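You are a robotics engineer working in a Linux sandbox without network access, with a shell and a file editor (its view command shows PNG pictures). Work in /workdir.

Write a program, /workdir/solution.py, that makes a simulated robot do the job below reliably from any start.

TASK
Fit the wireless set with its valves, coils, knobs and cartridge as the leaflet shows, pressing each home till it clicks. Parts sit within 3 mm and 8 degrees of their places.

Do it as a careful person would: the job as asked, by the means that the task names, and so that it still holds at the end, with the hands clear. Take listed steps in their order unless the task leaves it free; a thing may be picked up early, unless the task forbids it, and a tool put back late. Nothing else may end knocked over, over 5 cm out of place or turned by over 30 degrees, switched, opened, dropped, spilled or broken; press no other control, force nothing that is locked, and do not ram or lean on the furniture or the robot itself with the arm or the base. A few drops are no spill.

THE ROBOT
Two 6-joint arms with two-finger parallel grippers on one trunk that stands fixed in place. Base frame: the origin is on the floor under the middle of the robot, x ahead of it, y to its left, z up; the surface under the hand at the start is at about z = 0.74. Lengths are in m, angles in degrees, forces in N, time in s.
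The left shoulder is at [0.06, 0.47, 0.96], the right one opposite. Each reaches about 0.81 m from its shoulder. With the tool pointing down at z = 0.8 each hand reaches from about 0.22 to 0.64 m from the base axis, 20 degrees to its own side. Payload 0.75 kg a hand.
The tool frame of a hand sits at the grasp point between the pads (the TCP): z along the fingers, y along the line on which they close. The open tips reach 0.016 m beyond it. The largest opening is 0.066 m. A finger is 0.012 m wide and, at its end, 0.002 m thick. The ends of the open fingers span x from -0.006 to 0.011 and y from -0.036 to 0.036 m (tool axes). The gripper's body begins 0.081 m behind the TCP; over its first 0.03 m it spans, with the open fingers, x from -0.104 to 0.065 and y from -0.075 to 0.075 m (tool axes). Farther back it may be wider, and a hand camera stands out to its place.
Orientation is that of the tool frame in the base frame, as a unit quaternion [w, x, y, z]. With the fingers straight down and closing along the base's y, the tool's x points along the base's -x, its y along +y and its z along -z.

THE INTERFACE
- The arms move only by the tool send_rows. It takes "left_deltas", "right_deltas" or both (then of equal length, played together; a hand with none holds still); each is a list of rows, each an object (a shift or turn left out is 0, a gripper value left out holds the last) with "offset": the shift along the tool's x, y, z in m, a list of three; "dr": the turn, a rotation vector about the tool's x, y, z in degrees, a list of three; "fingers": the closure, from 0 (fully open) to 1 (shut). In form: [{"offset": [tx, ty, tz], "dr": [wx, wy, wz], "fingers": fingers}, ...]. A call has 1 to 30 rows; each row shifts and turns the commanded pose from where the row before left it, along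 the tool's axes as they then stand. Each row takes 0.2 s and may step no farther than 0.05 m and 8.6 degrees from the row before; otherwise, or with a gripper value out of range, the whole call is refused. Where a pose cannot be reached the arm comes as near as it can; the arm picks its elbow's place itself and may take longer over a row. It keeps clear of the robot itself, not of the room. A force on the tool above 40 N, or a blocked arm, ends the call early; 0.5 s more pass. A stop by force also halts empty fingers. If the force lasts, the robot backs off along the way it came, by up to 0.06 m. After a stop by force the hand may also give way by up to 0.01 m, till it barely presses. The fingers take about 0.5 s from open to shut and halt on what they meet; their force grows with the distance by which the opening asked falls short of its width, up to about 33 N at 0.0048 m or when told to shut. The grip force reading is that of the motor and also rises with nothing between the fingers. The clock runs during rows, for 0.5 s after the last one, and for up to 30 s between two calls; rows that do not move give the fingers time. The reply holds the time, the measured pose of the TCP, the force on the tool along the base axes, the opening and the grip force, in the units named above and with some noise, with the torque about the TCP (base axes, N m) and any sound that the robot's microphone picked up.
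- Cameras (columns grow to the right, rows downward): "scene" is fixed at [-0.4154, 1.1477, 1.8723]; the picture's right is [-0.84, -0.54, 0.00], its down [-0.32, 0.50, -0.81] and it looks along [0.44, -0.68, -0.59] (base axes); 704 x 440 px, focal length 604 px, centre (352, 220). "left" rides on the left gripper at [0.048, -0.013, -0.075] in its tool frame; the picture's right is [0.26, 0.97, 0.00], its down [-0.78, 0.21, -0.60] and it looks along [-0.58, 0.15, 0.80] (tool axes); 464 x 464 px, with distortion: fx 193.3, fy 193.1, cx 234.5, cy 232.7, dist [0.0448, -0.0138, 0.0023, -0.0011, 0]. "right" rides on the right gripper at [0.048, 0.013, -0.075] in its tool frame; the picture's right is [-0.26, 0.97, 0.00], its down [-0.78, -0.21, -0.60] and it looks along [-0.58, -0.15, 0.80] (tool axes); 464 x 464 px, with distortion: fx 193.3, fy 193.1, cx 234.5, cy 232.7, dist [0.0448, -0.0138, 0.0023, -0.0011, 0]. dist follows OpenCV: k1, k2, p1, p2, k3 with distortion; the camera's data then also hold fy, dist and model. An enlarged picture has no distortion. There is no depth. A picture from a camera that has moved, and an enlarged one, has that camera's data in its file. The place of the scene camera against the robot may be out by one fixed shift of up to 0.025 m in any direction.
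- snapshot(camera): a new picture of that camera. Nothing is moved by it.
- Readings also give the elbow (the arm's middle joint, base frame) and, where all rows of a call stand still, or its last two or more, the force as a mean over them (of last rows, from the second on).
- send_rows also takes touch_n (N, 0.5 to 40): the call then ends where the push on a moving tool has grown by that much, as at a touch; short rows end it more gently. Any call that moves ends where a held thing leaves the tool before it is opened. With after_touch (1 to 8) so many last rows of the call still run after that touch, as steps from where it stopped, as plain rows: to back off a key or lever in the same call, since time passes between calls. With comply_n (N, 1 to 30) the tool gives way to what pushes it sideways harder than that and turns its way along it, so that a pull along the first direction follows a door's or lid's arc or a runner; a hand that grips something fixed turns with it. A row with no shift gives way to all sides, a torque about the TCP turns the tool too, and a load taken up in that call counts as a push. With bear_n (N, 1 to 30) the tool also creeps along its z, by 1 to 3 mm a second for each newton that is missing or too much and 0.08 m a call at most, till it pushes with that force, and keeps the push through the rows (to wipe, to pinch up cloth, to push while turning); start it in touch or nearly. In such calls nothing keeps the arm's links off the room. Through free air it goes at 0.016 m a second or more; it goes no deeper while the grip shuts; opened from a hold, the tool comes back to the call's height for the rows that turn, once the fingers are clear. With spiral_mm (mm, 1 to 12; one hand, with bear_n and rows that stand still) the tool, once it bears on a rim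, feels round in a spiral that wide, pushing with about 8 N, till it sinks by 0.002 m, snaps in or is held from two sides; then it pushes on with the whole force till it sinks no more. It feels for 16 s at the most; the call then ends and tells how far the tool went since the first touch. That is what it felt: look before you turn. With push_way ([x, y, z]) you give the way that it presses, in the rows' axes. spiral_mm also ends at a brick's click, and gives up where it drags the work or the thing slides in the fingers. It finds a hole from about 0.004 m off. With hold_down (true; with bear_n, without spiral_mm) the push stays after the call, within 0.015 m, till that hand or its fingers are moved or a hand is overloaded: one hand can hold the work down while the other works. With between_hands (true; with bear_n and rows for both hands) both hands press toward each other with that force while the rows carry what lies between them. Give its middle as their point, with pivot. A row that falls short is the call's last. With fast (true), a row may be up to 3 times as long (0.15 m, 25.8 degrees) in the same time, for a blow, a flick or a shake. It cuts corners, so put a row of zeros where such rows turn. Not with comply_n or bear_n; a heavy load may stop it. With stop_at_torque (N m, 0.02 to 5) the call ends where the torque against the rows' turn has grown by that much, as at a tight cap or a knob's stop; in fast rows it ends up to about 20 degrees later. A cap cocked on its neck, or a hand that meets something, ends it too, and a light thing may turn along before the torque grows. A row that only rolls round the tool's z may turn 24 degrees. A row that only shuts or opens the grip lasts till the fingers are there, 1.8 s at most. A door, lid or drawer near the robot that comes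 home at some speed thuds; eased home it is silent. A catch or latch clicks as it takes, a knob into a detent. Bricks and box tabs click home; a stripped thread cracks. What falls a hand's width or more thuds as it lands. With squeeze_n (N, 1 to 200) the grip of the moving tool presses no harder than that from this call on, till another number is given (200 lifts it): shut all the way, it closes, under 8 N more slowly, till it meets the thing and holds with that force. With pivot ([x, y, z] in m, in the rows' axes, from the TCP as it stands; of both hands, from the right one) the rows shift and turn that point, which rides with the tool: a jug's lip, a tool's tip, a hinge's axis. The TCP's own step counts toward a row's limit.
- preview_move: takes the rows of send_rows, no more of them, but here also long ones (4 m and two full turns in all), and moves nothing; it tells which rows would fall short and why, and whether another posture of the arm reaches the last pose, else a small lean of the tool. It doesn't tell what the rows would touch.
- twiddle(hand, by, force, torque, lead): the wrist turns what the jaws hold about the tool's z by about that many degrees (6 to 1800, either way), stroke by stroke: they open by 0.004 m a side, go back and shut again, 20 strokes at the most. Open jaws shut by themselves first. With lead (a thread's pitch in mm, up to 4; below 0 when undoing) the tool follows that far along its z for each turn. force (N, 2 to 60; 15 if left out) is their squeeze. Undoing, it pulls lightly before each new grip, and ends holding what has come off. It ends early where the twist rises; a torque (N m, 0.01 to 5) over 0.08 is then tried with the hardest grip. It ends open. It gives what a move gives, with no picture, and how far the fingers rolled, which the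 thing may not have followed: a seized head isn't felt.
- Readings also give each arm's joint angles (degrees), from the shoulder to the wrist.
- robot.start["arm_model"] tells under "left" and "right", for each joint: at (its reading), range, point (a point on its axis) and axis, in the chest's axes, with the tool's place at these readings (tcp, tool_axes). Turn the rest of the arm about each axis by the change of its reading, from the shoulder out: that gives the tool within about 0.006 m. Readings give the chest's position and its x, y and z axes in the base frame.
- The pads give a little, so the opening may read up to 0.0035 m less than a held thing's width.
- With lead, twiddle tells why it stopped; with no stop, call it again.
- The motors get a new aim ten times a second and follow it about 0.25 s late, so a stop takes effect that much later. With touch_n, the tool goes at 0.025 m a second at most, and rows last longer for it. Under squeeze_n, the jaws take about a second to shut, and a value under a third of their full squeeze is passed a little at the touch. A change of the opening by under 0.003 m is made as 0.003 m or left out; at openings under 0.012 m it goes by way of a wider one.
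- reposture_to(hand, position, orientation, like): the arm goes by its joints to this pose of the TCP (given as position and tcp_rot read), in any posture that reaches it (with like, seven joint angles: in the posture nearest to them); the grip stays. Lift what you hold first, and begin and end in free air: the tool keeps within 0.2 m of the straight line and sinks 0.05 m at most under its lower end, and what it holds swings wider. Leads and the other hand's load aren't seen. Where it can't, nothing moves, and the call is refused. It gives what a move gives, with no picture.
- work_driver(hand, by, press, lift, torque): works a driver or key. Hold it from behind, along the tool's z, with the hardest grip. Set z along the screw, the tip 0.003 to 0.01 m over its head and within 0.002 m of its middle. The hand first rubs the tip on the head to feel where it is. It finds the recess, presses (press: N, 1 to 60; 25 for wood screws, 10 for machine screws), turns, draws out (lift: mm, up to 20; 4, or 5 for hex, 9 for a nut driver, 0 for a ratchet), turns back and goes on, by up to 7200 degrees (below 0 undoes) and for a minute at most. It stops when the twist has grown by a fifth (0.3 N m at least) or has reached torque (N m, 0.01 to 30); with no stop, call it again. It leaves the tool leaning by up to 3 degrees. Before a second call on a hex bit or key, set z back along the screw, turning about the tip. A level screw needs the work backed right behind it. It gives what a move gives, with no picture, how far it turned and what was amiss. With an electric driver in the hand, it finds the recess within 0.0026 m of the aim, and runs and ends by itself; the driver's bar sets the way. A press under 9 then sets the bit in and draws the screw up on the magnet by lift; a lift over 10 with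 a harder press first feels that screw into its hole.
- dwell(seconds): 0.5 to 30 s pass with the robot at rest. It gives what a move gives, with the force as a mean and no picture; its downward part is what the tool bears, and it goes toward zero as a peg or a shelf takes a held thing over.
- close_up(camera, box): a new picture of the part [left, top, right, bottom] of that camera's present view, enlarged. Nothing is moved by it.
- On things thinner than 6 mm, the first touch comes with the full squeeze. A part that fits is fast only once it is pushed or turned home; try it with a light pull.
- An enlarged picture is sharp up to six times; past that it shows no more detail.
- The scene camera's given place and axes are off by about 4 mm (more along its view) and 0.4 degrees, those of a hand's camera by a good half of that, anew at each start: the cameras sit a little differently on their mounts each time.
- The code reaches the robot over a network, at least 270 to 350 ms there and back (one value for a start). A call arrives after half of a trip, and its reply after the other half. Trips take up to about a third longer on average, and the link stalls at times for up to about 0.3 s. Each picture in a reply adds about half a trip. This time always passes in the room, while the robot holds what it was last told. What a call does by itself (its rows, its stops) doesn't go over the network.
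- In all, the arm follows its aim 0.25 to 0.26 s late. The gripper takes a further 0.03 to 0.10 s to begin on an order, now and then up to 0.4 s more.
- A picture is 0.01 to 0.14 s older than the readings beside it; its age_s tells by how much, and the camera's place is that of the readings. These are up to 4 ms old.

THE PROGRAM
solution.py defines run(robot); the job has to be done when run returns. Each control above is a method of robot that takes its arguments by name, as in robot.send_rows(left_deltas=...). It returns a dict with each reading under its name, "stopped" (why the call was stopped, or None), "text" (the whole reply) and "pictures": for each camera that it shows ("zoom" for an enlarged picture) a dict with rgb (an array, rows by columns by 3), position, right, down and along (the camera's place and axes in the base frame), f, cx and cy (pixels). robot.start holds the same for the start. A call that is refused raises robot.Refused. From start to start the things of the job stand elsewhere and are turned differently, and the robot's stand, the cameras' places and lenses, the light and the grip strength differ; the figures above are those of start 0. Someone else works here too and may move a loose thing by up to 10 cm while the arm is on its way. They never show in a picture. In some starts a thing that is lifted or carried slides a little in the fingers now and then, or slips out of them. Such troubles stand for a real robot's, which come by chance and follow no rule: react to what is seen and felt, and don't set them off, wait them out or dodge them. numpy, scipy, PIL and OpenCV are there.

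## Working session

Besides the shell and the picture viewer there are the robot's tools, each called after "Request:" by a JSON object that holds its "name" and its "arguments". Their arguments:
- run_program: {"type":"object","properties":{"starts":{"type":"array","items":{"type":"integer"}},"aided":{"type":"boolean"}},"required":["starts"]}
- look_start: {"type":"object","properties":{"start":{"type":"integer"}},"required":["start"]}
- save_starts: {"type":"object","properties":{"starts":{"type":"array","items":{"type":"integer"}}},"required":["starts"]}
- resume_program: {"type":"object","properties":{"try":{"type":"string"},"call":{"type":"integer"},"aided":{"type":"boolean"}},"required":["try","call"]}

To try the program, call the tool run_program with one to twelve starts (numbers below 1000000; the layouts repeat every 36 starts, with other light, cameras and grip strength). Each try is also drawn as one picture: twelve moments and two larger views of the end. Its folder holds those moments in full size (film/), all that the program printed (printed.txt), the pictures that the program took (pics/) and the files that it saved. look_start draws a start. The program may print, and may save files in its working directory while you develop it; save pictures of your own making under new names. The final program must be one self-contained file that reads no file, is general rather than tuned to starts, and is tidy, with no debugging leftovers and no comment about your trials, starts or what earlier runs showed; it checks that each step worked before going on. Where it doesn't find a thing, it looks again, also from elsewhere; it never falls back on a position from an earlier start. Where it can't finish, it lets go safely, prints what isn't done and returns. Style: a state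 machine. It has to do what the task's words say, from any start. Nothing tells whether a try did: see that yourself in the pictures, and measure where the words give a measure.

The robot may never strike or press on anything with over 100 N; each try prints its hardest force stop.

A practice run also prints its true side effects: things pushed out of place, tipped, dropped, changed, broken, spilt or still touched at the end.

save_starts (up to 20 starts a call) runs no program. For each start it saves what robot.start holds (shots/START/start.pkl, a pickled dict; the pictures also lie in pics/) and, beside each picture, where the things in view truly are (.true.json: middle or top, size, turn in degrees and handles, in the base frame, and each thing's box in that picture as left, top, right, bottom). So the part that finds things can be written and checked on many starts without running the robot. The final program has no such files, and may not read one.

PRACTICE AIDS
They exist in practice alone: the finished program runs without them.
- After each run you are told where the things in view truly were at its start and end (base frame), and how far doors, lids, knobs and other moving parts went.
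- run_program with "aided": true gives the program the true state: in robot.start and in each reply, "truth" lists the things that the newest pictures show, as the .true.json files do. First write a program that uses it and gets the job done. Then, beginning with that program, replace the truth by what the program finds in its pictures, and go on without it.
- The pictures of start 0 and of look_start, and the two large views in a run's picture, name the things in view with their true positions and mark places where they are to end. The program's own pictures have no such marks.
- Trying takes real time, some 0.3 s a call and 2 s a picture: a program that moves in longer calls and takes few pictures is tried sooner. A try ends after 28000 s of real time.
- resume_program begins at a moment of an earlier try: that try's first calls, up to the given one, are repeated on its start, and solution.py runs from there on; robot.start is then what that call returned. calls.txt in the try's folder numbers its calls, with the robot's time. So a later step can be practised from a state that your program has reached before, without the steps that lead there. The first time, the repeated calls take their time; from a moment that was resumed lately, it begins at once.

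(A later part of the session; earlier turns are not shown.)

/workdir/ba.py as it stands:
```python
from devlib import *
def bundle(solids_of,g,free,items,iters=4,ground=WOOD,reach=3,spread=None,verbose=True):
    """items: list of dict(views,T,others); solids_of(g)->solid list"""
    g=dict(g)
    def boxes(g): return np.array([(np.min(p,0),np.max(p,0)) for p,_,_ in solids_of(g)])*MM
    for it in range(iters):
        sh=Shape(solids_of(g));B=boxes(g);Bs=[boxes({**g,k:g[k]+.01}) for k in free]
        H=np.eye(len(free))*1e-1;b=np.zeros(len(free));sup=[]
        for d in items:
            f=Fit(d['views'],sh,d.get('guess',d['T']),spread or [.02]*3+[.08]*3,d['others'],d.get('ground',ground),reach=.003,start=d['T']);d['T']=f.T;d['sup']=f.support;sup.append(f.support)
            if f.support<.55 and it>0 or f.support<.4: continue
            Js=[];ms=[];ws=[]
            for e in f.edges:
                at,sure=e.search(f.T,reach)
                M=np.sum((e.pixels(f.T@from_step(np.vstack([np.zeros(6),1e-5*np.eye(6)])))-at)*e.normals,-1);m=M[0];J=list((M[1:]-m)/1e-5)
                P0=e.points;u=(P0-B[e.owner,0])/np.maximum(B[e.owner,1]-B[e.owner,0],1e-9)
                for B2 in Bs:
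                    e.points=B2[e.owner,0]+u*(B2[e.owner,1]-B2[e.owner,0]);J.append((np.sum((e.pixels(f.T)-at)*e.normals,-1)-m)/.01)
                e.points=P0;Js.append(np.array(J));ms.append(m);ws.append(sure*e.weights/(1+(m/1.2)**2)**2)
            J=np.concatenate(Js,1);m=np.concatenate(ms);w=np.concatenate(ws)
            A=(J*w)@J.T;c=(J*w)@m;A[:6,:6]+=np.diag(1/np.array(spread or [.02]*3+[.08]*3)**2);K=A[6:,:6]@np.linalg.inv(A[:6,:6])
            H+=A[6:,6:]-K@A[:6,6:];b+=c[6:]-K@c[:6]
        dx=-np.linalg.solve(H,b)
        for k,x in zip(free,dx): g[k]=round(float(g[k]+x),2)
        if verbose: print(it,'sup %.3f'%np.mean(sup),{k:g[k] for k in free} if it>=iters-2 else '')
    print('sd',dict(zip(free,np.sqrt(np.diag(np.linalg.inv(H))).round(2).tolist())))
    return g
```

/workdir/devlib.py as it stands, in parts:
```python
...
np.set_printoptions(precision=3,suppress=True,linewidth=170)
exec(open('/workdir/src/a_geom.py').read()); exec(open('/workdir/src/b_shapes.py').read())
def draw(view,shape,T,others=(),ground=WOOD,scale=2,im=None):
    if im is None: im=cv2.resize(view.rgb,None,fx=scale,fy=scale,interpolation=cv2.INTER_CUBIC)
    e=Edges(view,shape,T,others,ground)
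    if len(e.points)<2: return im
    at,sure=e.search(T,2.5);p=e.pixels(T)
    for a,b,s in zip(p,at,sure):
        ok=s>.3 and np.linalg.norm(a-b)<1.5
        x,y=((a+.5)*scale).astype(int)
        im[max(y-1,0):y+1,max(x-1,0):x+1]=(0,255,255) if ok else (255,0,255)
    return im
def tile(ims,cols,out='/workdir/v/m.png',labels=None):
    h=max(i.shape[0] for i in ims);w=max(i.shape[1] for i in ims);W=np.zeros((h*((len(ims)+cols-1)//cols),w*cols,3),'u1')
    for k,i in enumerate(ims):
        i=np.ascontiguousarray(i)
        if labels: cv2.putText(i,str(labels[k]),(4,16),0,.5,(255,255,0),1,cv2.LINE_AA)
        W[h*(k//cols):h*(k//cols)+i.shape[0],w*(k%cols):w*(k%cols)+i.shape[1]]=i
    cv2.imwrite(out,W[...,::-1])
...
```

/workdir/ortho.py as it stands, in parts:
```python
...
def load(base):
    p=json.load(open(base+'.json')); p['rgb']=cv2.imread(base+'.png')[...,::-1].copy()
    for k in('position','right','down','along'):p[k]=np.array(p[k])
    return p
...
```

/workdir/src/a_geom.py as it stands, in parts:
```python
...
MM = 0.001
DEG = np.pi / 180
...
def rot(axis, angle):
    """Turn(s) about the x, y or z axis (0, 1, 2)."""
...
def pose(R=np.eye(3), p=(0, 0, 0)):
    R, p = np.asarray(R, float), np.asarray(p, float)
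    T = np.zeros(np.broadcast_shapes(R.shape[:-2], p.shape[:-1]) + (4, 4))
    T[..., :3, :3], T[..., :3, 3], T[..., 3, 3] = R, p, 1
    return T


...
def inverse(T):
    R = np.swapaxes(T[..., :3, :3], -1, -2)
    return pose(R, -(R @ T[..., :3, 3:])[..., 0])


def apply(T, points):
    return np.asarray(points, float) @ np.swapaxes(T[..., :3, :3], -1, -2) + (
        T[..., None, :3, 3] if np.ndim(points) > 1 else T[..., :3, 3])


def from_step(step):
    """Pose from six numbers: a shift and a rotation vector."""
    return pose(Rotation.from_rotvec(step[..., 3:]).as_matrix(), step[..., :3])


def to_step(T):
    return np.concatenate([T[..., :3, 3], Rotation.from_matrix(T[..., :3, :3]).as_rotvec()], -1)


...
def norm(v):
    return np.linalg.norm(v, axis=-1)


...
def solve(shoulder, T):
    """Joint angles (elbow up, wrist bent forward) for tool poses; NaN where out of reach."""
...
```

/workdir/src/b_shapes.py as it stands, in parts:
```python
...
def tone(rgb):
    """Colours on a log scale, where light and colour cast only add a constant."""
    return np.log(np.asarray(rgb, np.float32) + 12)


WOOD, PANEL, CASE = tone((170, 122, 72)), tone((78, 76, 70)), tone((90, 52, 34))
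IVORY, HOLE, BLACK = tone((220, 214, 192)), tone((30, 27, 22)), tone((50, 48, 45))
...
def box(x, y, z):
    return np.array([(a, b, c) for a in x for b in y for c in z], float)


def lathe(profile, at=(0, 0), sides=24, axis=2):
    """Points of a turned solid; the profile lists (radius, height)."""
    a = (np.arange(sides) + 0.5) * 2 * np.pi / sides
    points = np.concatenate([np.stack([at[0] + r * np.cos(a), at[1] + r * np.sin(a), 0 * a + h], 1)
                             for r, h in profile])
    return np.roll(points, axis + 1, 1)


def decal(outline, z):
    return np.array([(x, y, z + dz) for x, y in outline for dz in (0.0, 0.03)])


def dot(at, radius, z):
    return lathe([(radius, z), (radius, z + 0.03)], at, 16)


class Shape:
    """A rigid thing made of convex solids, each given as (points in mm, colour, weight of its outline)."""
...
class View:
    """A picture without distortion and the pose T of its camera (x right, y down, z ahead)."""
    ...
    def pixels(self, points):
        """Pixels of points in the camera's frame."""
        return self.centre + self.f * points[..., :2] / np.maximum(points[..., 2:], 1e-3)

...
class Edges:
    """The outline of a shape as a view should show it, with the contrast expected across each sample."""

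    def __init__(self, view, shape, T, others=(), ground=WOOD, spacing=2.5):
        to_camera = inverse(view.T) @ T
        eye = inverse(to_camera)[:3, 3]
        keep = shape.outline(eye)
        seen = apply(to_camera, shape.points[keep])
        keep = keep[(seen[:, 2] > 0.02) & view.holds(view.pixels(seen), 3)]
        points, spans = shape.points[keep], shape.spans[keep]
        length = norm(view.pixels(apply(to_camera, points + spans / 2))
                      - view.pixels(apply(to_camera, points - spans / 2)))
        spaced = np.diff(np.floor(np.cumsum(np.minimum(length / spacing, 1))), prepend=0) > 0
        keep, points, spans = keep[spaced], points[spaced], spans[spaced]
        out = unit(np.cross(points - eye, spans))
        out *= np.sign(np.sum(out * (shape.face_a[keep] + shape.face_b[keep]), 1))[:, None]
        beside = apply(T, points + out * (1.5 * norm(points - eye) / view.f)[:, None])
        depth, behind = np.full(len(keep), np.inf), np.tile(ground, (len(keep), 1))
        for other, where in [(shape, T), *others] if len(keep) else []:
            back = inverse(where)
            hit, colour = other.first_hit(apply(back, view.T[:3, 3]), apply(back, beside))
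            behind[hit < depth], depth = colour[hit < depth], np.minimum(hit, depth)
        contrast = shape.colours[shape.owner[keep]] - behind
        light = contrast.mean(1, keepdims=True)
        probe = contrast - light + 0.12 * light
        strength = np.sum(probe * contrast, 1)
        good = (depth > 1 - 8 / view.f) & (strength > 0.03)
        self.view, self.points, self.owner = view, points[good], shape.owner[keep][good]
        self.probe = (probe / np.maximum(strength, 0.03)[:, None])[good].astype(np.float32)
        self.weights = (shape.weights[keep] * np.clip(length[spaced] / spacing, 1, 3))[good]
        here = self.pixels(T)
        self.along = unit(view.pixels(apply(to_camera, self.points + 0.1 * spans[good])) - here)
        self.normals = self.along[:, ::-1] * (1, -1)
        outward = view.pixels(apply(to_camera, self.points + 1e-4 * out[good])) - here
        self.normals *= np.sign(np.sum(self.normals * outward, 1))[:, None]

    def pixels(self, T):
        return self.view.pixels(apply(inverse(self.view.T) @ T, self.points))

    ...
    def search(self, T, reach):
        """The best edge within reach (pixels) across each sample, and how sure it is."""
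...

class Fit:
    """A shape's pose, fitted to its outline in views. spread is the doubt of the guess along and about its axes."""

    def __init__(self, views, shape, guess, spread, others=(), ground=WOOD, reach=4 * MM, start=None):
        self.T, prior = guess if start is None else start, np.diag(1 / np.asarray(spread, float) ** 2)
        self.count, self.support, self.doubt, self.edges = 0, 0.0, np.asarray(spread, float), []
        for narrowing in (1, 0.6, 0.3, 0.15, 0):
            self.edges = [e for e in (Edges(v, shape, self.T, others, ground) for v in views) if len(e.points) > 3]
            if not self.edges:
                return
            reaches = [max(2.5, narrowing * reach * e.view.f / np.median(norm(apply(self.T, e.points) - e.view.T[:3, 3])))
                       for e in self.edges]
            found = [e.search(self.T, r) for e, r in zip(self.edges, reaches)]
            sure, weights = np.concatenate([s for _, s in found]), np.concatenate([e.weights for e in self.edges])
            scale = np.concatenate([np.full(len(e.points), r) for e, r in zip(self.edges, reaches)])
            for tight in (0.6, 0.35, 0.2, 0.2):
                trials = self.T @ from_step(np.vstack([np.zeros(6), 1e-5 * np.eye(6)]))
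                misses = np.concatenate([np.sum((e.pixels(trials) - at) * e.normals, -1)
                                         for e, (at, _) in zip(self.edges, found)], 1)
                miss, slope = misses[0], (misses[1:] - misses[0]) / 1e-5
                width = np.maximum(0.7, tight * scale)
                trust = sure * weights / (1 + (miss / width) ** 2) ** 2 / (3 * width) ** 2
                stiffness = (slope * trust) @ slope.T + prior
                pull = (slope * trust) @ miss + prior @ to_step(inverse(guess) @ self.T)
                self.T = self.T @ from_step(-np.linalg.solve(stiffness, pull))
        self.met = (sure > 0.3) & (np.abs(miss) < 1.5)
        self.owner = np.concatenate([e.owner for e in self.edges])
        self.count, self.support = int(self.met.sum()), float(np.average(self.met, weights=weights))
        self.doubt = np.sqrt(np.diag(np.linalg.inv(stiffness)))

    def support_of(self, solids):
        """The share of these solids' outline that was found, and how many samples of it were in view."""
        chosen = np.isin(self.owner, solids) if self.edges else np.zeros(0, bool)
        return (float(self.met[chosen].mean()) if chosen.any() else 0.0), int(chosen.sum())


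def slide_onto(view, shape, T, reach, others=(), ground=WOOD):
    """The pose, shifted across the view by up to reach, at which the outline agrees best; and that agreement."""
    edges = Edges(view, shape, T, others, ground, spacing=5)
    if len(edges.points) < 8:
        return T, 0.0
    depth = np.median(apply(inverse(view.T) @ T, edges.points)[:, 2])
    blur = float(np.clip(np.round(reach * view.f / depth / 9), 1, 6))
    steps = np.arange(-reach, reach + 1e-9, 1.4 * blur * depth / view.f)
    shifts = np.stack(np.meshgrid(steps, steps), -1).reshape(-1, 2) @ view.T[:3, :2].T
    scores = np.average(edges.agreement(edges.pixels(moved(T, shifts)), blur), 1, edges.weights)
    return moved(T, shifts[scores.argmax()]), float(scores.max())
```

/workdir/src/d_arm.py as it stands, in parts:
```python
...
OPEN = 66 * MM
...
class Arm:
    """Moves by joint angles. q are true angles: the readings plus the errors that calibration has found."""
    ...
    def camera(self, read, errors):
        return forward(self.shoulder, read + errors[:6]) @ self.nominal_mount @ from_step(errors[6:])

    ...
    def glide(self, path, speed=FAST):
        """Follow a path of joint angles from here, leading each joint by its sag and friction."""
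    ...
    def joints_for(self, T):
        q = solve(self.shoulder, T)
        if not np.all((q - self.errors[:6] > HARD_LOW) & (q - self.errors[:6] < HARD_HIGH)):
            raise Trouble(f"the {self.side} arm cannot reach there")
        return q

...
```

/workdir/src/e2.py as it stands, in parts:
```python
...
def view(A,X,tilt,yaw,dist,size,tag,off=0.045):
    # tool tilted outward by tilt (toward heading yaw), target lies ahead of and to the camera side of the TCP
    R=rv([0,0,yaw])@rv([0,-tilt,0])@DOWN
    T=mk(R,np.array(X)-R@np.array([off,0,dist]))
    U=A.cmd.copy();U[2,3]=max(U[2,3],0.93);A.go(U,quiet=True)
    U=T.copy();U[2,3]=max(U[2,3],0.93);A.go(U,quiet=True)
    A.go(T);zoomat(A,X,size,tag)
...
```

```bash
cd /workdir && df -h . | tail -1; rm cal.pkl cal2.pkl
cat > src/e8.py <<'E'
import pickle
DOWN=np.diag([-1.,1,-1])
SURVEY={'left':[(.32,.02,1.04,0,0),(.50,.08,1.06,20,-25),(.55,.30,1.04,8,0),(.33,.30,1.03,0,0)],
        'right':[(.32,-.14,1.04,0,0),(.52,-.16,1.06,20,25),(.55,-.44,1.04,8,0),(.33,-.44,1.03,0,0)]}
def run(robot):
    out=[];arms=[Arm(robot,s) for s in SURVEY]
    arms[1].glide([np.radians([0,-20,95,0,100,0])])
    for A in arms:
        for x,y,z,tilt,yaw in SURVEY[A.side]:
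            A.glide([A.joints_for(pose(rot(2,yaw*DEG)@rot(1,-tilt*DEG)@DOWN,(x,y,z)))])
            for b in([0,0,464,464],[0,0,260,260],[204,0,464,260]):
                p=robot.close_up(camera=A.side,box=b)['pictures']['zoom'];p['rgb']=cv2.imencode('.png',p['rgb'])[1];out.append((A.side,A.read.copy(),b,p))
        A.glide([np.radians([0,-20,95,0,100,0])])
    pickle.dump(out,open('survey.pkl','wb'))
E
cat src/a_geom.py src/b_shapes.py src/d_arm.py src/e8.py > solution.py
```

```text
/dev/vda        252G  2.0G   80G   3% /
```

Request:
{"name": "run_program", "arguments": {"starts": [0,2,12,17,24,27]}}

```text
start 0: the program ran to its end; ended at 49 s after 35 calls; force stops 0; side effects: none; picture: runs/013_start0/film.png
truly, at the start (base frame, m): wireless set middle [0.414, -0.041, 0.782], turned -94.0 degrees; radio valve middle [0.676, -0.481, 0.758], turned -41.0 degrees; radio valve middle [0.403, -0.458, 0.758], turned -50.0 degrees; radio valve middle [0.462, -0.536, 0.758], turned -84.0 degrees; red coil middle [0.325, 0.384, 0.749], turned 5.0 degrees; green coil middle [0.579, 0.129, 0.749], turned -155.0 degrees; tuning knob middle [0.373, 0.22, 0.751], turned 179.0 degrees; tuning knob middle [0.242, 0.245, 0.751], turned -23.0 degrees; yellow cartridge middle [0.34, -0.265, 0.746], turned -13.0 degrees; coil block middle [0.495, 0.264, 0.752], turned -90.0 degrees; cartridge rest middle [0.38, -0.346, 0.746], turned -90.0 degrees
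truly, at the end (base frame, m): wireless set middle [0.414, -0.041, 0.782], turned -94.0 degrees; radio valve middle [0.676, -0.481, 0.758], turned -41.0 degrees; radio valve middle [0.403, -0.458, 0.758], turned -50.0 degrees; radio valve middle [0.462, -0.536, 0.758], turned -84.0 degrees; red coil middle [0.325, 0.384, 0.749], turned 5.0 degrees; green coil middle [0.579, 0.129, 0.749], turned -155.0 degrees; tuning knob middle [0.373, 0.22, 0.751], turned 179.0 degrees; tuning knob middle [0.242, 0.245, 0.751], turned -23.0 degrees; yellow cartridge middle [0.34, -0.265, 0.746], turned -13.0 degrees; cartridge rest middle [0.38, -0.346, 0.746], turned -90.0 degrees

start 2: the program ran to its end; ended at 47 s after 35 calls; force stops 0; side effects: none; picture: runs/013_start2/film.png
truly, at the start (base frame, m): wireless set middle [0.49, -0.154, 0.782], turned 177.0 degrees; radio valve middle [0.367, -0.448, 0.758], turned 111.0 degrees; radio valve middle [0.331, -0.389, 0.758], turned 71.0 degrees; radio valve middle [0.432, -0.327, 0.758], turned -180.0 degrees; red coil middle [0.347, 0.101, 0.749], turned -141.0 degrees; green coil middle [0.616, -0.011, 0.749], turned -110.0 degrees; tuning knob middle [0.31, 0.24, 0.751], turned -35.0 degrees; tuning knob middle [0.451, 0.088, 0.751], turned -104.0 degrees; yellow cartridge middle [0.57, -0.333, 0.746], turned 108.0 degrees; coil block middle [0.545, 0.164, 0.752], turned -90.0 degrees; cartridge rest middle [0.431, -0.446, 0.746], turned -90.0 degrees
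truly, at the end (base frame, m): wireless set middle [0.49, -0.154, 0.782], turned 177.0 degrees; radio valve middle [0.367, -0.448, 0.758], turned 111.0 degrees; radio valve middle [0.331, -0.389, 0.758], turned 71.0 degrees; radio valve middle [0.432, -0.327, 0.758], turned -180.0 degrees; red coil middle [0.347, 0.101, 0.749], turned -141.0 degrees; green coil middle [0.616, -0.011, 0.749], turned -110.0 degrees; tuning knob middle [0.31, 0.24, 0.751], turned -35.0 degrees; tuning knob middle [0.451, 0.088, 0.751], turned -104.0 degrees; yellow cartridge middle [0.57, -0.333, 0.746], turned 108.0 degrees; cartridge rest middle [0.431, -0.446, 0.746], turned -90.0 degrees; wooden key middle [0.395, 0.643, 0.747], turned -85.0 degrees; valve block middle [0.54, -0.481, 0.752], turned -90.0 degrees

start 12: the program ran to its end; ended at 47 s after 35 calls; force stops 0; side effects: none; picture: runs/013_start12/film.png
truly, at the start (base frame, m): wireless set middle [0.48, -0.095, 0.782], turned -87.0 degrees; radio valve middle [0.342, -0.444, 0.758], turned 91.0 degrees; radio valve middle [0.328, -0.322, 0.758], turned 133.0 degrees; radio valve middle [0.607, -0.486, 0.763], turned -24.0 degrees; red coil middle [0.56, 0.119, 0.774], turned 93.0 degrees; green coil middle [0.437, 0.335, 0.749], turned 15.0 degrees; tuning knob middle [0.337, 0.26, 0.751], turned -169.0 degrees; tuning knob middle [0.449, 0.188, 0.751], turned -47.0 degrees; yellow cartridge middle [0.7, -0.362, 0.746], turned 75.0 degrees; cartridge rest middle [0.43, -0.396, 0.746], turned -90.0 degrees; valve block middle [0.525, -0.438, 0.752], turned -85.0 degrees; coil block middle [0.585, 0.225, 0.752], turned -93.0 degrees
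truly, at the end (base frame, m): wireless set middle [0.48, -0.095, 0.782], turned -87.0 degrees; radio valve middle [0.342, -0.444, 0.758], turned 91.0 degrees; radio valve middle [0.328, -0.322, 0.758], turned 133.0 degrees; radio valve middle [0.607, -0.486, 0.763], turned -24.0 degrees; red coil middle [0.56, 0.119, 0.774], turned 93.0 degrees; green coil middle [0.437, 0.335, 0.749], turned 15.0 degrees; tuning knob middle [0.337, 0.26, 0.751], turned -169.0 degrees; tuning knob middle [0.449, 0.188, 0.751], turned -47.0 degrees; yellow cartridge middle [0.7, -0.362, 0.746], turned 75.0 degrees; cartridge rest middle [0.43, -0.396, 0.746], turned -90.0 degrees; valve block middle [0.525, -0.438, 0.752], turned -85.0 degrees

start 17: the program ran to its end; ended at 46 s after 35 calls; force stops 0; side effects: none; picture: runs/013_start17/film.png
truly, at the start (base frame, m): wireless set middle [0.469, -0.156, 0.782], turned -93.0 degrees; radio valve middle [0.428, -0.679, 0.758], turned -84.0 degrees; radio valve middle [0.305, -0.31, 0.758], turned 14.0 degrees; radio valve middle [0.527, -0.644, 0.758], turned -99.0 degrees; red coil middle [0.319, -0.145, 0.749], turned -36.0 degrees; green coil middle [0.404, 0.227, 0.749], turned 80.0 degrees; tuning knob middle [0.244, 0.093, 0.751], turned 90.0 degrees; tuning knob middle [0.39, 0.151, 0.751], turned -26.0 degrees; yellow cartridge middle [0.642, -0.283, 0.746], turned 74.0 degrees; coil block middle [0.495, 0.164, 0.752], turned -90.0 degrees; cartridge rest middle [0.38, -0.446, 0.746], turned -90.0 degrees; valve block middle [0.481, -0.524, 0.752], turned -88.0 degrees; leaflet middle [0.737, -0.013, 0.873], turned -94.0 degrees
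truly, at the end (base frame, m): wireless set middle [0.469, -0.156, 0.782], turned -93.0 degrees; radio valve middle [0.428, -0.679, 0.758], turned -84.0 degrees; radio valve middle [0.305, -0.31, 0.758], turned 14.0 degrees; radio valve middle [0.527, -0.644, 0.758], turned -99.0 degrees; red coil middle [0.319, -0.145, 0.749], turned -36.0 degrees; green coil middle [0.404, 0.227, 0.749], turned 80.0 degrees; tuning knob middle [0.244, 0.093, 0.751], turned 90.0 degrees; tuning knob middle [0.39, 0.151, 0.751], turned -26.0 degrees; yellow cartridge middle [0.642, -0.283, 0.746], turned 74.0 degrees; cartridge rest middle [0.38, -0.446, 0.746], turned -90.0 degrees; valve block middle [0.481, -0.524, 0.752], turned -88.0 degrees

start 24: the program ran to its end; ended at 49 s after 35 calls; force stops 0; side effects: none; picture: runs/013_start24/film.png
truly, at the start (base frame, m): wireless set middle [0.442, -0.029, 0.782], turned 88.0 degrees; radio valve middle [0.377, -0.347, 0.765], turned -178.0 degrees; radio valve middle [0.666, -0.362, 0.758], turned 1.0 degrees; radio valve middle [0.326, -0.408, 0.758], turned 156.0 degrees; red coil middle [0.392, 0.229, 0.749], turned 112.0 degrees; green coil middle [0.591, 0.323, 0.749], turned -8.0 degrees; tuning knob middle [0.254, 0.286, 0.751], turned 169.0 degrees; tuning knob middle [0.363, 0.375, 0.751], turned -83.0 degrees; yellow cartridge middle [0.284, -0.101, 0.746], turned 113.0 degrees; cartridge rest middle [0.395, -0.361, 0.746], turned -123.0 degrees; coil block middle [0.509, 0.286, 0.752], turned -79.0 degrees; valve block middle [0.6, -0.367, 0.752], turned -95.0 degrees
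truly, at the end (base frame, m): wireless set middle [0.442, -0.029, 0.782], turned 88.0 degrees; radio valve middle [0.377, -0.347, 0.765], turned -178.0 degrees; radio valve middle [0.666, -0.362, 0.758], turned 1.0 degrees; radio valve middle [0.326, -0.408, 0.758], turned 156.0 degrees; red coil middle [0.392, 0.229, 0.749], turned 112.0 degrees; green coil middle [0.591, 0.323, 0.749], turned -8.0 degrees; tuning knob middle [0.254, 0.286, 0.751], turned 169.0 degrees; tuning knob middle [0.363, 0.375, 0.751], turned -83.0 degrees; yellow cartridge middle [0.284, -0.101, 0.746], turned 113.0 degrees; cartridge rest middle [0.395, -0.361, 0.746], turned -123.0 degrees

start 27: the program ran to its end; ended at 45 s after 35 calls; force stops 0; side effects: none; picture: runs/013_start27/film.png
truly, at the start (base frame, m): wireless set middle [0.39, -0.046, 0.782], turned -90.0 degrees; radio valve middle [0.563, -0.262, 0.758], turned -57.0 degrees; radio valve middle [0.369, -0.368, 0.758], turned 17.0 degrees; radio valve middle [0.407, -0.539, 0.758], turned 84.0 degrees; red coil middle [0.232, 0.001, 0.749], turned -118.0 degrees; green coil middle [0.304, 0.407, 0.749], turned 71.0 degrees; tuning knob middle [0.229, 0.185, 0.751], turned -106.0 degrees; tuning knob middle [0.316, 0.34, 0.751], turned -72.0 degrees; yellow cartridge middle [0.34, -0.427, 0.746], turned -23.0 degrees; cartridge rest middle [0.33, -0.346, 0.746], turned -90.0 degrees; valve block middle [0.426, -0.381, 0.752], turned -93.0 degrees; coil block middle [0.445, 0.264, 0.752], turned -90.0 degrees; leaflet middle [0.703, -0.013, 0.873], turned -89.0 degrees
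truly, at the end (base frame, m): wireless set middle [0.39, -0.046, 0.782], turned -90.0 degrees; radio valve middle [0.563, -0.262, 0.758], turned -57.0 degrees; radio valve middle [0.369, -0.368, 0.758], turned 17.0 degrees; radio valve middle [0.407, -0.539, 0.758], turned 84.0 degrees; red coil middle [0.232, 0.001, 0.749], turned -118.0 degrees; green coil middle [0.304, 0.407, 0.749], turned 71.0 degrees; tuning knob middle [0.229, 0.185, 0.751], turned -106.0 degrees; tuning knob middle [0.316, 0.34, 0.751], turned -72.0 degrees; yellow cartridge middle [0.34, -0.427, 0.746], turned -23.0 degrees; valve block middle [0.426, -0.381, 0.752], turned -93.0 degrees; cartridge rest middle [0.33, -0.346, 0.746], turned -90.0 degrees
```

```bash
cd /workdir; cat >> devlib.py <<'E'
def truth(n):
    th=[]
    for f in sorted(glob.glob(f'/workdir/shots/{n%36}/pics/*.true.json')):
        for t in json.load(open(f))['things']:
            if not any(t['name']==u['name'] and np.allclose(t['centre'],u['centre'],atol=.003) for u in th): th.append(t)
    return th
E
cat > t.py <<'E'
from devlib import *
ims=[]
for n in(12,17):
  O=pickle.load(open(f'runs/013_start{n}/survey.pkl','rb'))
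  ims+=[cv2.imdecode(p['rgb'],1) for s,r,b,p in O[::3]]
tile(ims,4)
for n in range(36):
    for t in truth(n):
        nm=t['name']
        if (nm=='radio valve' and t['tilt']!=86) or (nm.endswith(' coil') and t['tilt']!=91) or (nm=='tuning knob' and (t['tilt']!=0 or t['centre'][2]!=.751)) or (nm=='yellow cartridge' and t['centre'][2]!=.746): print(n,nm,t['centre'],t['tilt'],t['yaw'])
E
python t.py
```

```text
2 radio valve [0.367, -0.448, 0.758] 85 111.0
3 radio valve [0.55, -0.527, 0.757] 88 -147.0
5 radio valve [0.405, -0.527, 0.757] 88 -166.0
6 radio valve [0.314, -0.38, 0.757] 88 -88.0
7 radio valve [0.311, -0.338, 0.757] 88 129.0
12 radio valve [0.607, -0.486, 0.763] 105 -24.0
12 red coil [0.56, 0.119, 0.774] 32 93.0
13 radio valve [0.256, -0.388, 0.758] 87 -126.0
13 radio valve [0.279, -0.443, 0.757] 88 -87.0
15 radio valve [0.695, -0.456, 0.758] 87 -12.0
17 radio valve [0.428, -0.679, 0.758] 87 -84.0
19 radio valve [0.4, -0.453, 0.757] 88 152.0
22 radio valve [0.658, -0.428, 0.757] 88 -52.0
24 radio valve [0.377, -0.347, 0.765] 75 -178.0
24 radio valve [0.666, -0.362, 0.758] 87 1.0
25 radio valve [0.394, -0.519, 0.758] 87 -110.0
26 radio valve [0.378, -0.359, 0.759] 88 -39.0
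27 radio valve [0.563, -0.262, 0.758] 87 -57.0
28 radio valve [0.358, -0.57, 0.757] 88 -123.0
30 radio valve [0.385, -0.37, 0.758] 87 155.0
30 radio valve [0.555, -0.306, 0.758] 88 36.0
34 radio valve [0.526, -0.443, 0.764] 104 -87.0
34 radio valve [0.427, -0.271, 0.757] 88 -80.0
35 radio valve [0.382, -0.45, 0.761] 100 6.0
```

View /workdir/v/m.png

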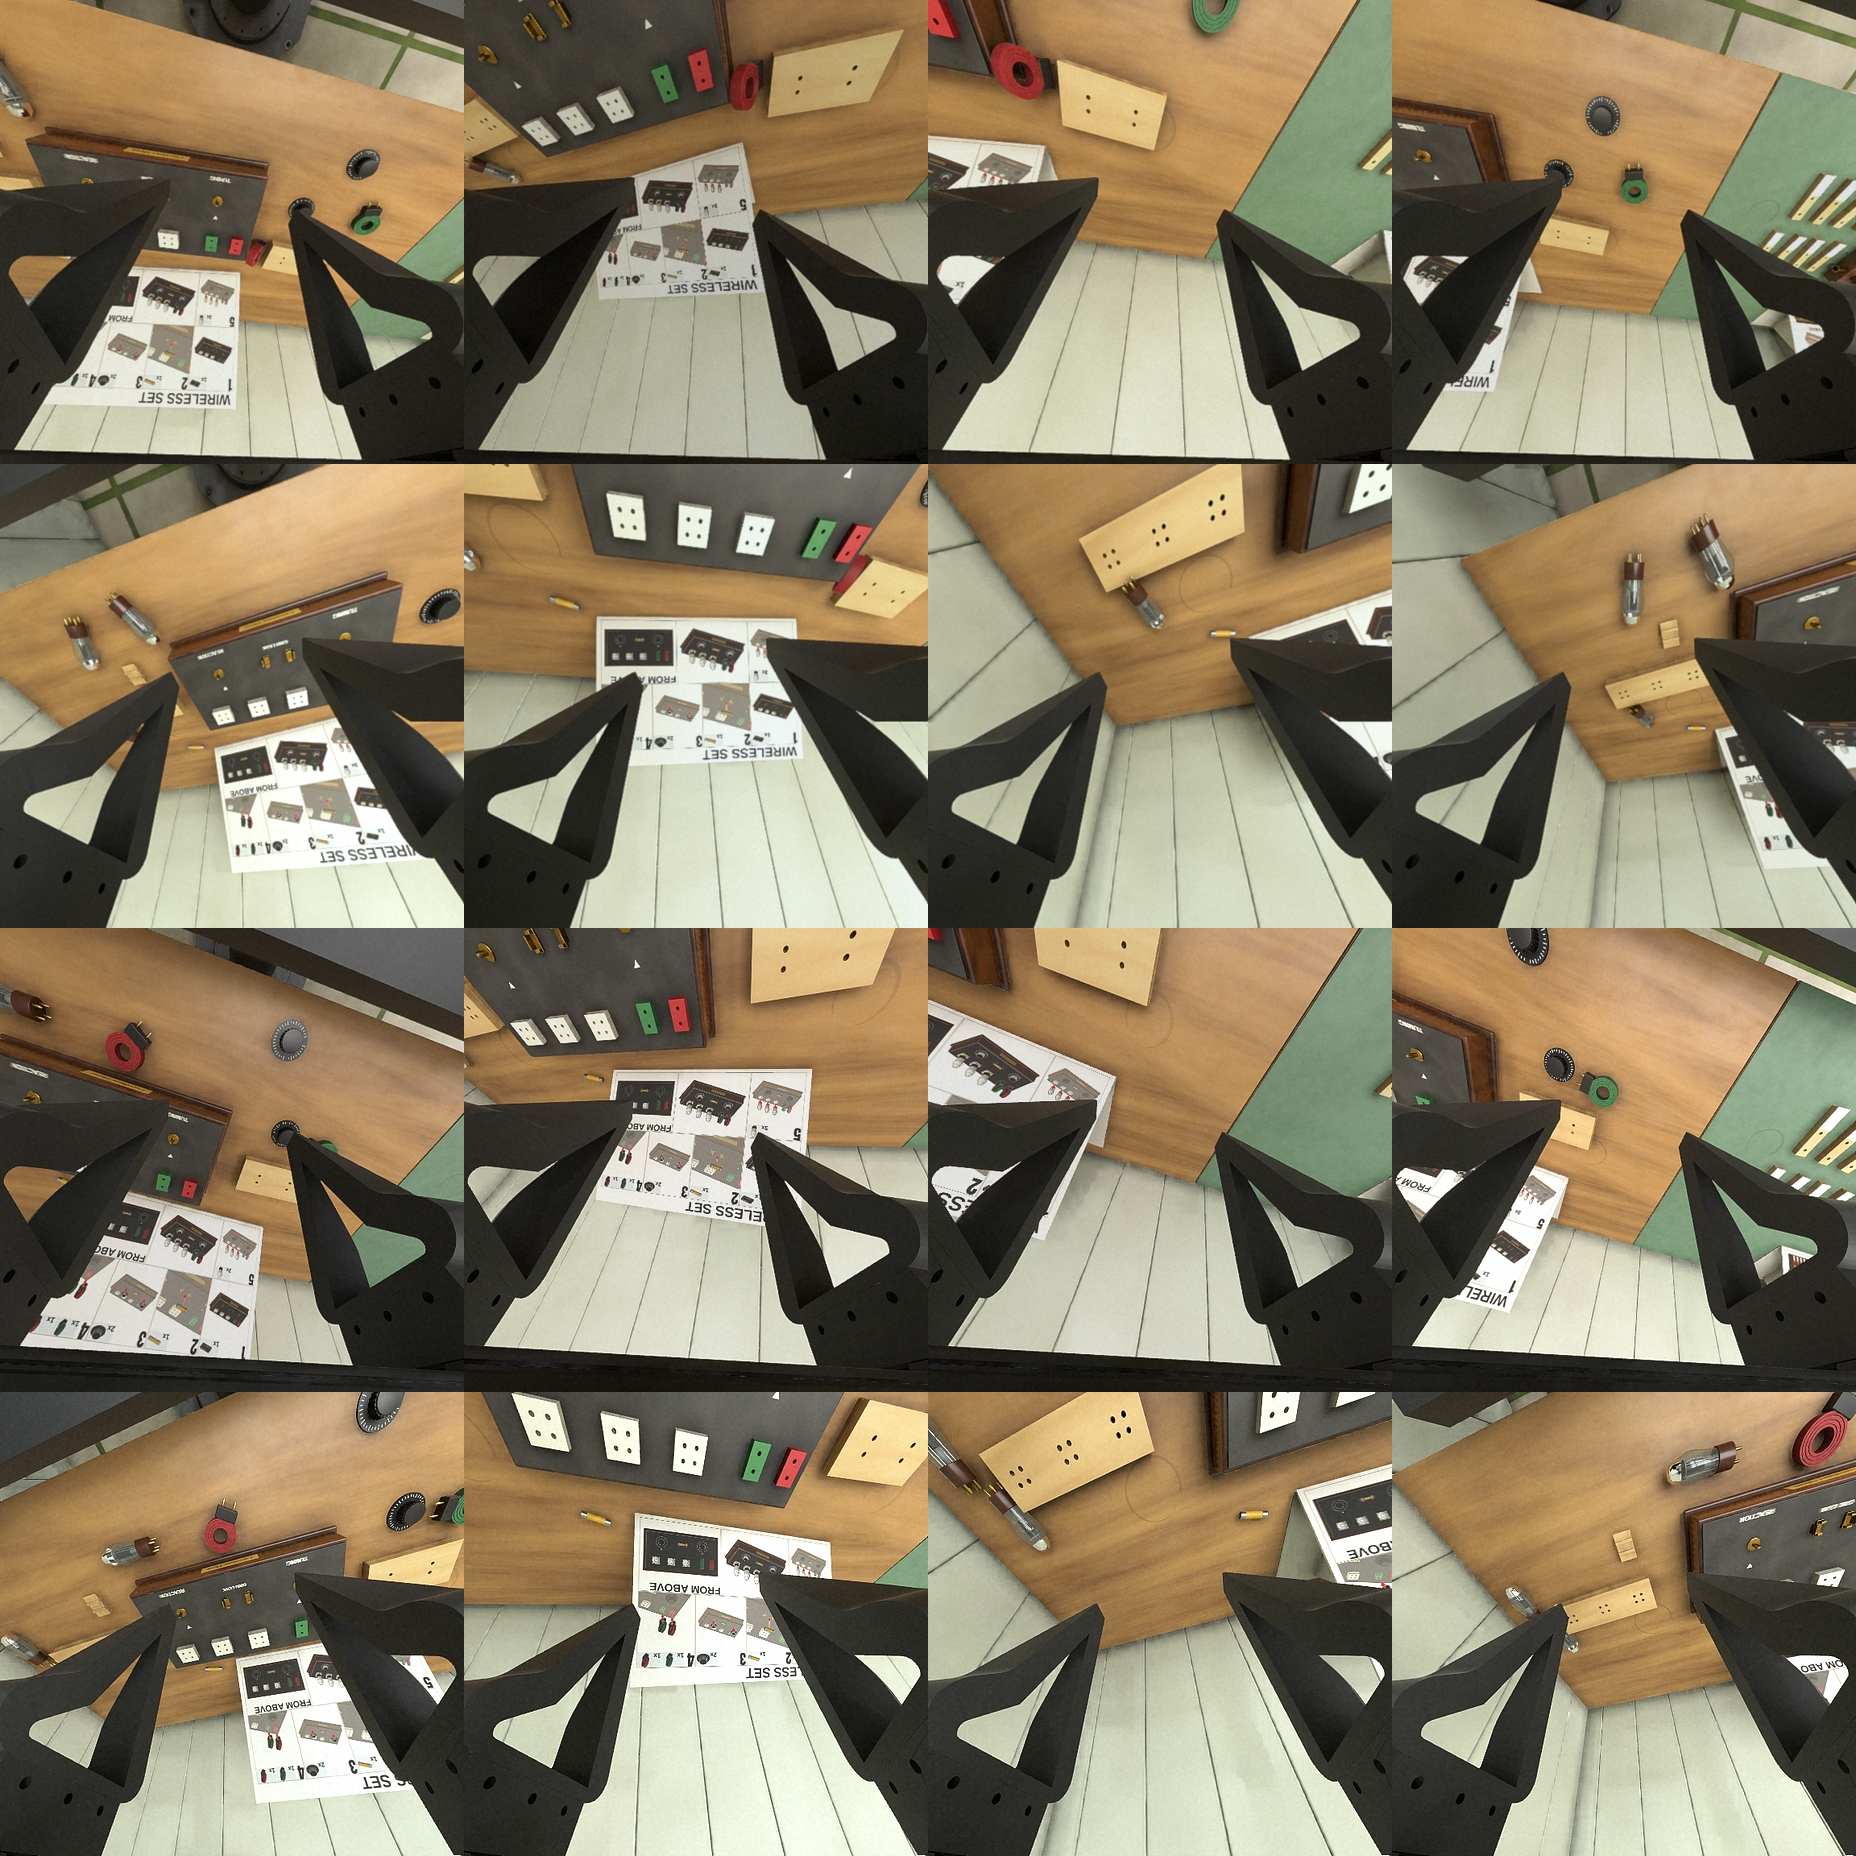

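```bash
cd /workdir
python - <<'E'
s=open('/workdir/src/b_shapes.py').read()
a=s.index('class Fit:');b=s.index('    def support_of')
s=s[:a]+'''class Fit:
    """A shape's pose, fitted to its outline in views.

    spread is the doubt of the guess along and about the axes of frame, the shape's own by default.
    """

    def __init__(self, views, shape, guess, spread, others=(), reach=4 * MM, frame=None, start=None):
        frame = guess if frame is None else frame
        local, prior = inverse(frame) @ guess, np.diag(1 / np.asarray(spread, float) ** 2)
        self.T = guess if start is None else start
        self.count, self.support, self.edges, self.stiffness = 0, 0.0, [], prior
        state = to_step(inverse(frame) @ self.T @ inverse(local))
        for narrowing in (1, 0.6, 0.3, 0.15, 0):
            self.edges = [e for e in (Edges(v, shape, self.T, others) for v in views) if len(e.points) > 3]
            if not self.edges:
                return
            reaches = [max(2.5, narrowing * reach * e.pixels_per_metre) for e in self.edges]
            found = [e.search(self.T, r) for e, r in zip(self.edges, reaches)]
            sure, weights = np.concatenate([s for _, s in found]), np.concatenate([e.weights for e in self.edges])
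            scale = np.concatenate([np.full(len(e.points), r) for e, r in zip(self.edges, reaches)])
            for tight in (0.6, 0.35, 0.2, 0.2):
                trials = frame @ from_step(state + np.vstack([np.zeros(6), 1e-5 * np.eye(6)])) @ local
                misses = np.concatenate([np.sum((e.pixels(trials) - at) * e.normals, -1)
                                         for e, (at, _) in zip(self.edges, found)], 1)
                miss, slope = misses[0], (misses[1:] - misses[0]) / 1e-5
                width = np.maximum(0.7, tight * scale)
                trust = sure * weights / (1 + (miss / width) ** 2) ** 2 / (3 * width) ** 2
                self.stiffness = (slope * trust) @ slope.T + prior
                state = state - np.linalg.solve(self.stiffness, (slope * trust) @ miss + prior @ state)
            self.T = frame @ from_step(state) @ local
        self.met = (sure > 0.3) & (np.abs(miss) < 1.5)
        self.owner = np.concatenate([e.owner for e in self.edges])
        self.count, self.support = int(self.met.sum()), float(np.average(self.met, weights=weights))

'''+s[b:]
s=s.replace("def __init__(self, view, shape, T, others=(), ground=WOOD, spacing=2.5):","def __init__(self, view, shape, T, others=(), spacing=2.5):").replace("np.tile(ground, (len(keep), 1))","np.tile(WOOD, (len(keep), 1))")
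s=s.replace("def slide_onto(view, shape, T, reach, others=(), ground=WOOD):","def slide_onto(view, shape, T, reach, others=()):").replace("Edges(view, shape, T, others, ground, spacing=5)","Edges(view, shape, T, others, spacing=5)")
s=s.replace("        here = self.pixels(T)\n","        self.pixels_per_metre = view.f / np.median(norm(self.points - eye)) if good.any() else 0.0\n        here = self.pixels(T)\n")
s=s.replace("""    depth = np.median(apply(inverse(view.T) @ T, edges.points)[:, 2])
    blur = float(np.clip(np.round(reach * view.f / depth / 9), 1, 6))
    steps = np.arange(-reach, reach + 1e-9, 1.4 * blur * depth / view.f)
""","""    blur = float(np.clip(np.round(reach * edges.pixels_per_metre / 9), 1, 6))
    steps = np.arange(-reach, reach + 1e-9, 1.4 * blur / edges.pixels_per_metre)
""")
a=s.index('WOOD, PANEL');b=s.index('def box')
s=s[:a]+'''WOOD, PINE, PANEL = tone((170, 122, 72)), tone((225, 185, 115)), tone((78, 76, 70))
IVORY, HOLE, BLACK = tone((220, 214, 192)), tone((30, 27, 22)), tone((50, 48, 45))
RED, GREEN, YELLOW = tone((180, 55, 55)), tone((66, 120, 66)), tone((190, 140, 38))
BRASS, STEEL = tone((200, 158, 45)), tone((135, 130, 120))
BROWN, GLASS = tone((92, 52, 38)), tone((112, 102, 86))


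'''+s[b:]
open('/workdir/src/b_shapes.py','w').write(s)
s=open('/workdir/devlib.py').read()
s=s.replace("others=(),ground=WOOD,","others=(),").replace("others,ground)","others)").replace("exec(open('/workdir/src/a_geom.py').read()); exec(open('/workdir/src/b_shapes.py').read())","for _f in sorted(glob.glob('/workdir/src/[a-h]_*.py')): exec(compile(open(_f).read(),_f,'exec'))")
open('/workdir/devlib.py','w').write(s)
s=open('/workdir/ba.py').read()
s=s.replace("d.get('ground',ground),","").replace("ground=WOOD,","");open('/workdir/ba.py','w').write(s)
E
cat > src/c_models.py <<'E'


# ---------------------------------------------------------------- what things look like (mm)

PANEL_Z, SOCKET_Z = 62, 74
COIL_SOCKETS = {"red coil": (-152, 45), "green coil": (-103, 45)}
VALVE_SOCKETS = [(-20, 50), (55, 50), (130, 50)]
SPINDLES = [(-105, -45), (105, -45)]
CLIPS = (0, -45)
COIL_PINS = [(0, -9), (0, 9)]
VALVE_PINS = [(x, y) for x in (-7, 7) for y in (-7, 7)]


def socket_solids(at, half, pins, colour):
    x, y = at
    body = box((x - half[0], x + half[0]), (y - half[1], y + half[1]), (PANEL_Z, SOCKET_Z))
    return [(body, colour, 1)] + [(dot((x + a, y + b), 2.1, SOCKET_Z), HOLE, 1) for a, b in pins]


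def set_shape():
    solids = [(box((-190, 190), (-105, 105), (0, 8)), BROWN, 0), (box((-184, 184), (-99, 99), (8, 60)), BROWN, 0),
              (box((-177.7, 177.7), (-92.7, 92.7), (PANEL_Z - 0.1, PANEL_Z)), PANEL, 0.3)]
    solids += socket_solids(COIL_SOCKETS["red coil"], (11, 19), COIL_PINS, RED)
    solids += socket_solids(COIL_SOCKETS["green coil"], (11, 19), COIL_PINS, GREEN)
    for at in VALVE_SOCKETS:
        solids += socket_solids(at, (18, 18), VALVE_PINS, IVORY)
    for x, y in SPINDLES:
        solids += [(decal([(x - 4.5, -6.6), (x + 4.5, -6.6), (x, -14.5)], PANEL_Z), IVORY, 1),
                   (lathe([(9, PANEL_Z), (9, 64.2)], (x, y)), BRASS, 0.5),
                   (lathe([(3, 64.2), (3, 81), (1.6, 84)], (x, y), 12), BRASS, 0.5)]
    clip = [box((14.6, 22.7), (-9.8, 9.8), (PANEL_Z, 65.6)), box((24.6, 26.4), (-5.6, 5.6), (PANEL_Z, 72.8)),
            box((15.8, 21.4), (6.45, 9.35), (65.6, 72.1)), box((15.8, 21.4), (-9.35, -6.45), (65.6, 72.1))]
    return Shape(solids + [(points * (side, 1, 1) + (*CLIPS, 0), BRASS, 0.5) for points in clip for side in (-1, 1)])


def pin_solids(pins, length):
    return [(lathe([(0.5, -length), (1.7, 3 - length), (1.7, 0)], at, 10), BRASS, 1) for at in pins]


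def valve_shape():
    return Shape(pin_solids(VALVE_PINS, 12) + [
        (lathe([(14.9, 0), (14.9, 21)], sides=32), BROWN, 1),
        (lathe([(12.5, 21), (18.5, 48), (19, 55), (14.5, 71.5)]), GLASS, 0.3),
        (lathe([(14.5, 71.5), (11.5, 81), (5, 87.5)]), STEEL, 0.1)])


def coil_shape(colour):
    ring = np.stack(np.split(lathe([(r, x) for r in (11.5, 25.5) for x in (-9, 9)], (0, 41.3), 24, 0), 4), 1)
    return Shape(pin_solids(COIL_PINS, 11.5) + [(box((-7.8, 7.8), (-16, 16), (0, 15.5)), BLACK, 1)]
                 + [(np.vstack([ring[k - 1], ring[k]]), colour, 1) for k in range(24)])


def knob_shape():
    ticks = [decal([(r, w) for r in (22.6 if k % 3 else 21, 26.5) for w in (-0.5, 0.5)], 4) @ rot(2, k * 10 * DEG).T
             for k in range(36)]
    return Shape([(lathe([(28, 0), (28, 4)], sides=36), BLACK, 1), (lathe([(15.3, 4), (15.3, 23)]), BLACK, 1)]
                 + [(tick, IVORY, 0.4) for tick in ticks])


def cartridge_shape():
    return Shape([(lathe([(5.4, -14.4), (5.4, 14.4)], axis=0), YELLOW, 1)]
                 + [(lathe([(6, 14.4 * side), (6, 23 * side)], axis=0), STEEL, 0.6) for side in (-1, 1)])


def block_shape(length, breadth, height):
    return Shape([(box((-length / 2, length / 2), (-breadth / 2, breadth / 2), (0, height)), PINE, 1)])


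def gripper_shape(width):
    """Everything of the hand that may hide things from its camera."""
    half = width / 2 / MM
    sections = [(17, 8, 0, 4), (-25, 22, 0, 18), (-57, 33, 1, 29), (-81, 26, 3, 30)]
    fingers = [np.concatenate([box((-x, x), (side * (half + inner), side * (half + outer)), (z,))
                               for z, x, inner, outer in sections]) for side in (-1, 1)]
    return Shape([(points, BLACK, 0) for points in fingers + [box((-36, 24), (-77, 77), (-140, -79))]])
E
cat > t.py <<'E'
from devlib import *
import time
SET=set_shape();G=gripper_shape(OPEN)
def survey(n,run='013'):
    class Rb: start=pickle.load(open(f'shots/{n%36}/start.pkl','rb'))
    arms={s:Arm(Rb,s) for s in('left','right')};V=[]
    for s,r,b,p in pickle.load(open(f'runs/{run}_start{n}/survey.pkl','rb')):
        v=View({**p,'rgb':cv2.imdecode(p['rgb'],1)});v.arm,v.read=arms[s],r;v.T=v.arm.camera(r,v.arm.errors);V.append(v)
    return arms,[V[i:i+3] for i in range(0,len(V),3)]
if __name__=='__main__':
  for n in(0,2,12,17,24,27):
    arms,V=survey(n);t=[t for t in truth(n) if t['name']=='wireless set'][0];S=pose(rot(2,t['yaw']*DEG),t['centre'][:2]+[.74]);o=[]
    for vs in V:
        v=vs[0];O=[(G,v.T@inverse(v.arm.mount))];t0=time.time()
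        T,sc=slide_onto(v,SET,S,.04,O);f=Fit([v],SET,S,[.03]*3+[.08]*3,O,reach=.015,start=T);f=Fit([v],SET,S,[.03]*3+[.08]*3,O,reach=.006,start=f.T);f=Fit(vs,SET,S,[.03]*3+[.08]*3,O,reach=.003,start=f.T)
        e=to_step(inverse(S)@f.T);o.append('%.2f/%d/%.0fmm/%.0fd'%(f.support,f.count,norm(e[:3])/MM,norm(e[3:])/DEG))
    print(n,o,'%.1fs'%(time.time()-t0))
E
cp t.py surv.py; python t.py
```

```text
0 ['0.89/1003/23mm/4d', '0.97/1195/23mm/4d', '0.91/40/25mm/2d', '0.92/348/27mm/4d', '0.62/606/25mm/4d', '0.82/652/6mm/4d', '0.00/0/0mm/0d', '0.58/135/22mm/2d'] 0.1s
2 ['0.89/472/29mm/4d', '0.85/773/25mm/3d', '0.00/0/0mm/0d', '0.00/0/0mm/0d', '0.88/1030/15mm/3d', '0.88/879/12mm/3d', '0.84/379/22mm/4d', '0.51/199/15mm/3d'] 0.1s
12 ['0.88/782/17mm/3d', '0.91/1420/9mm/4d', '0.74/106/20mm/4d', '0.96/110/21mm/4d', '0.85/868/17mm/2d', '0.94/1294/18mm/3d', '0.98/222/28mm/3d', '0.60/85/18mm/1d'] 0.1s
17 ['0.36/185/25mm/3d', '0.54/754/37mm/3d', '0.00/0/0mm/0d', '0.57/111/38mm/2d', '0.91/883/9mm/4d', '0.97/1329/18mm/4d', '0.99/306/22mm/4d', '0.63/217/17mm/2d'] 0.1s
24 ['0.89/1251/7mm/4d', '0.94/638/18mm/4d', '0.61/46/19mm/2d', '0.96/511/24mm/4d', '0.91/1084/13mm/1d', '0.86/582/13mm/2d', '0.98/29/8mm/0d', '0.89/273/13mm/2d'] 0.1s
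27 ['0.91/1122/16mm/2d', '0.95/550/15mm/2d', '0.00/0/0mm/0d', '0.90/385/11mm/2d', '0.82/898/16mm/3d', '0.96/389/8mm/4d', '0.00/0/0mm/0d', '0.94/221/16mm/4d'] 0.1s
```

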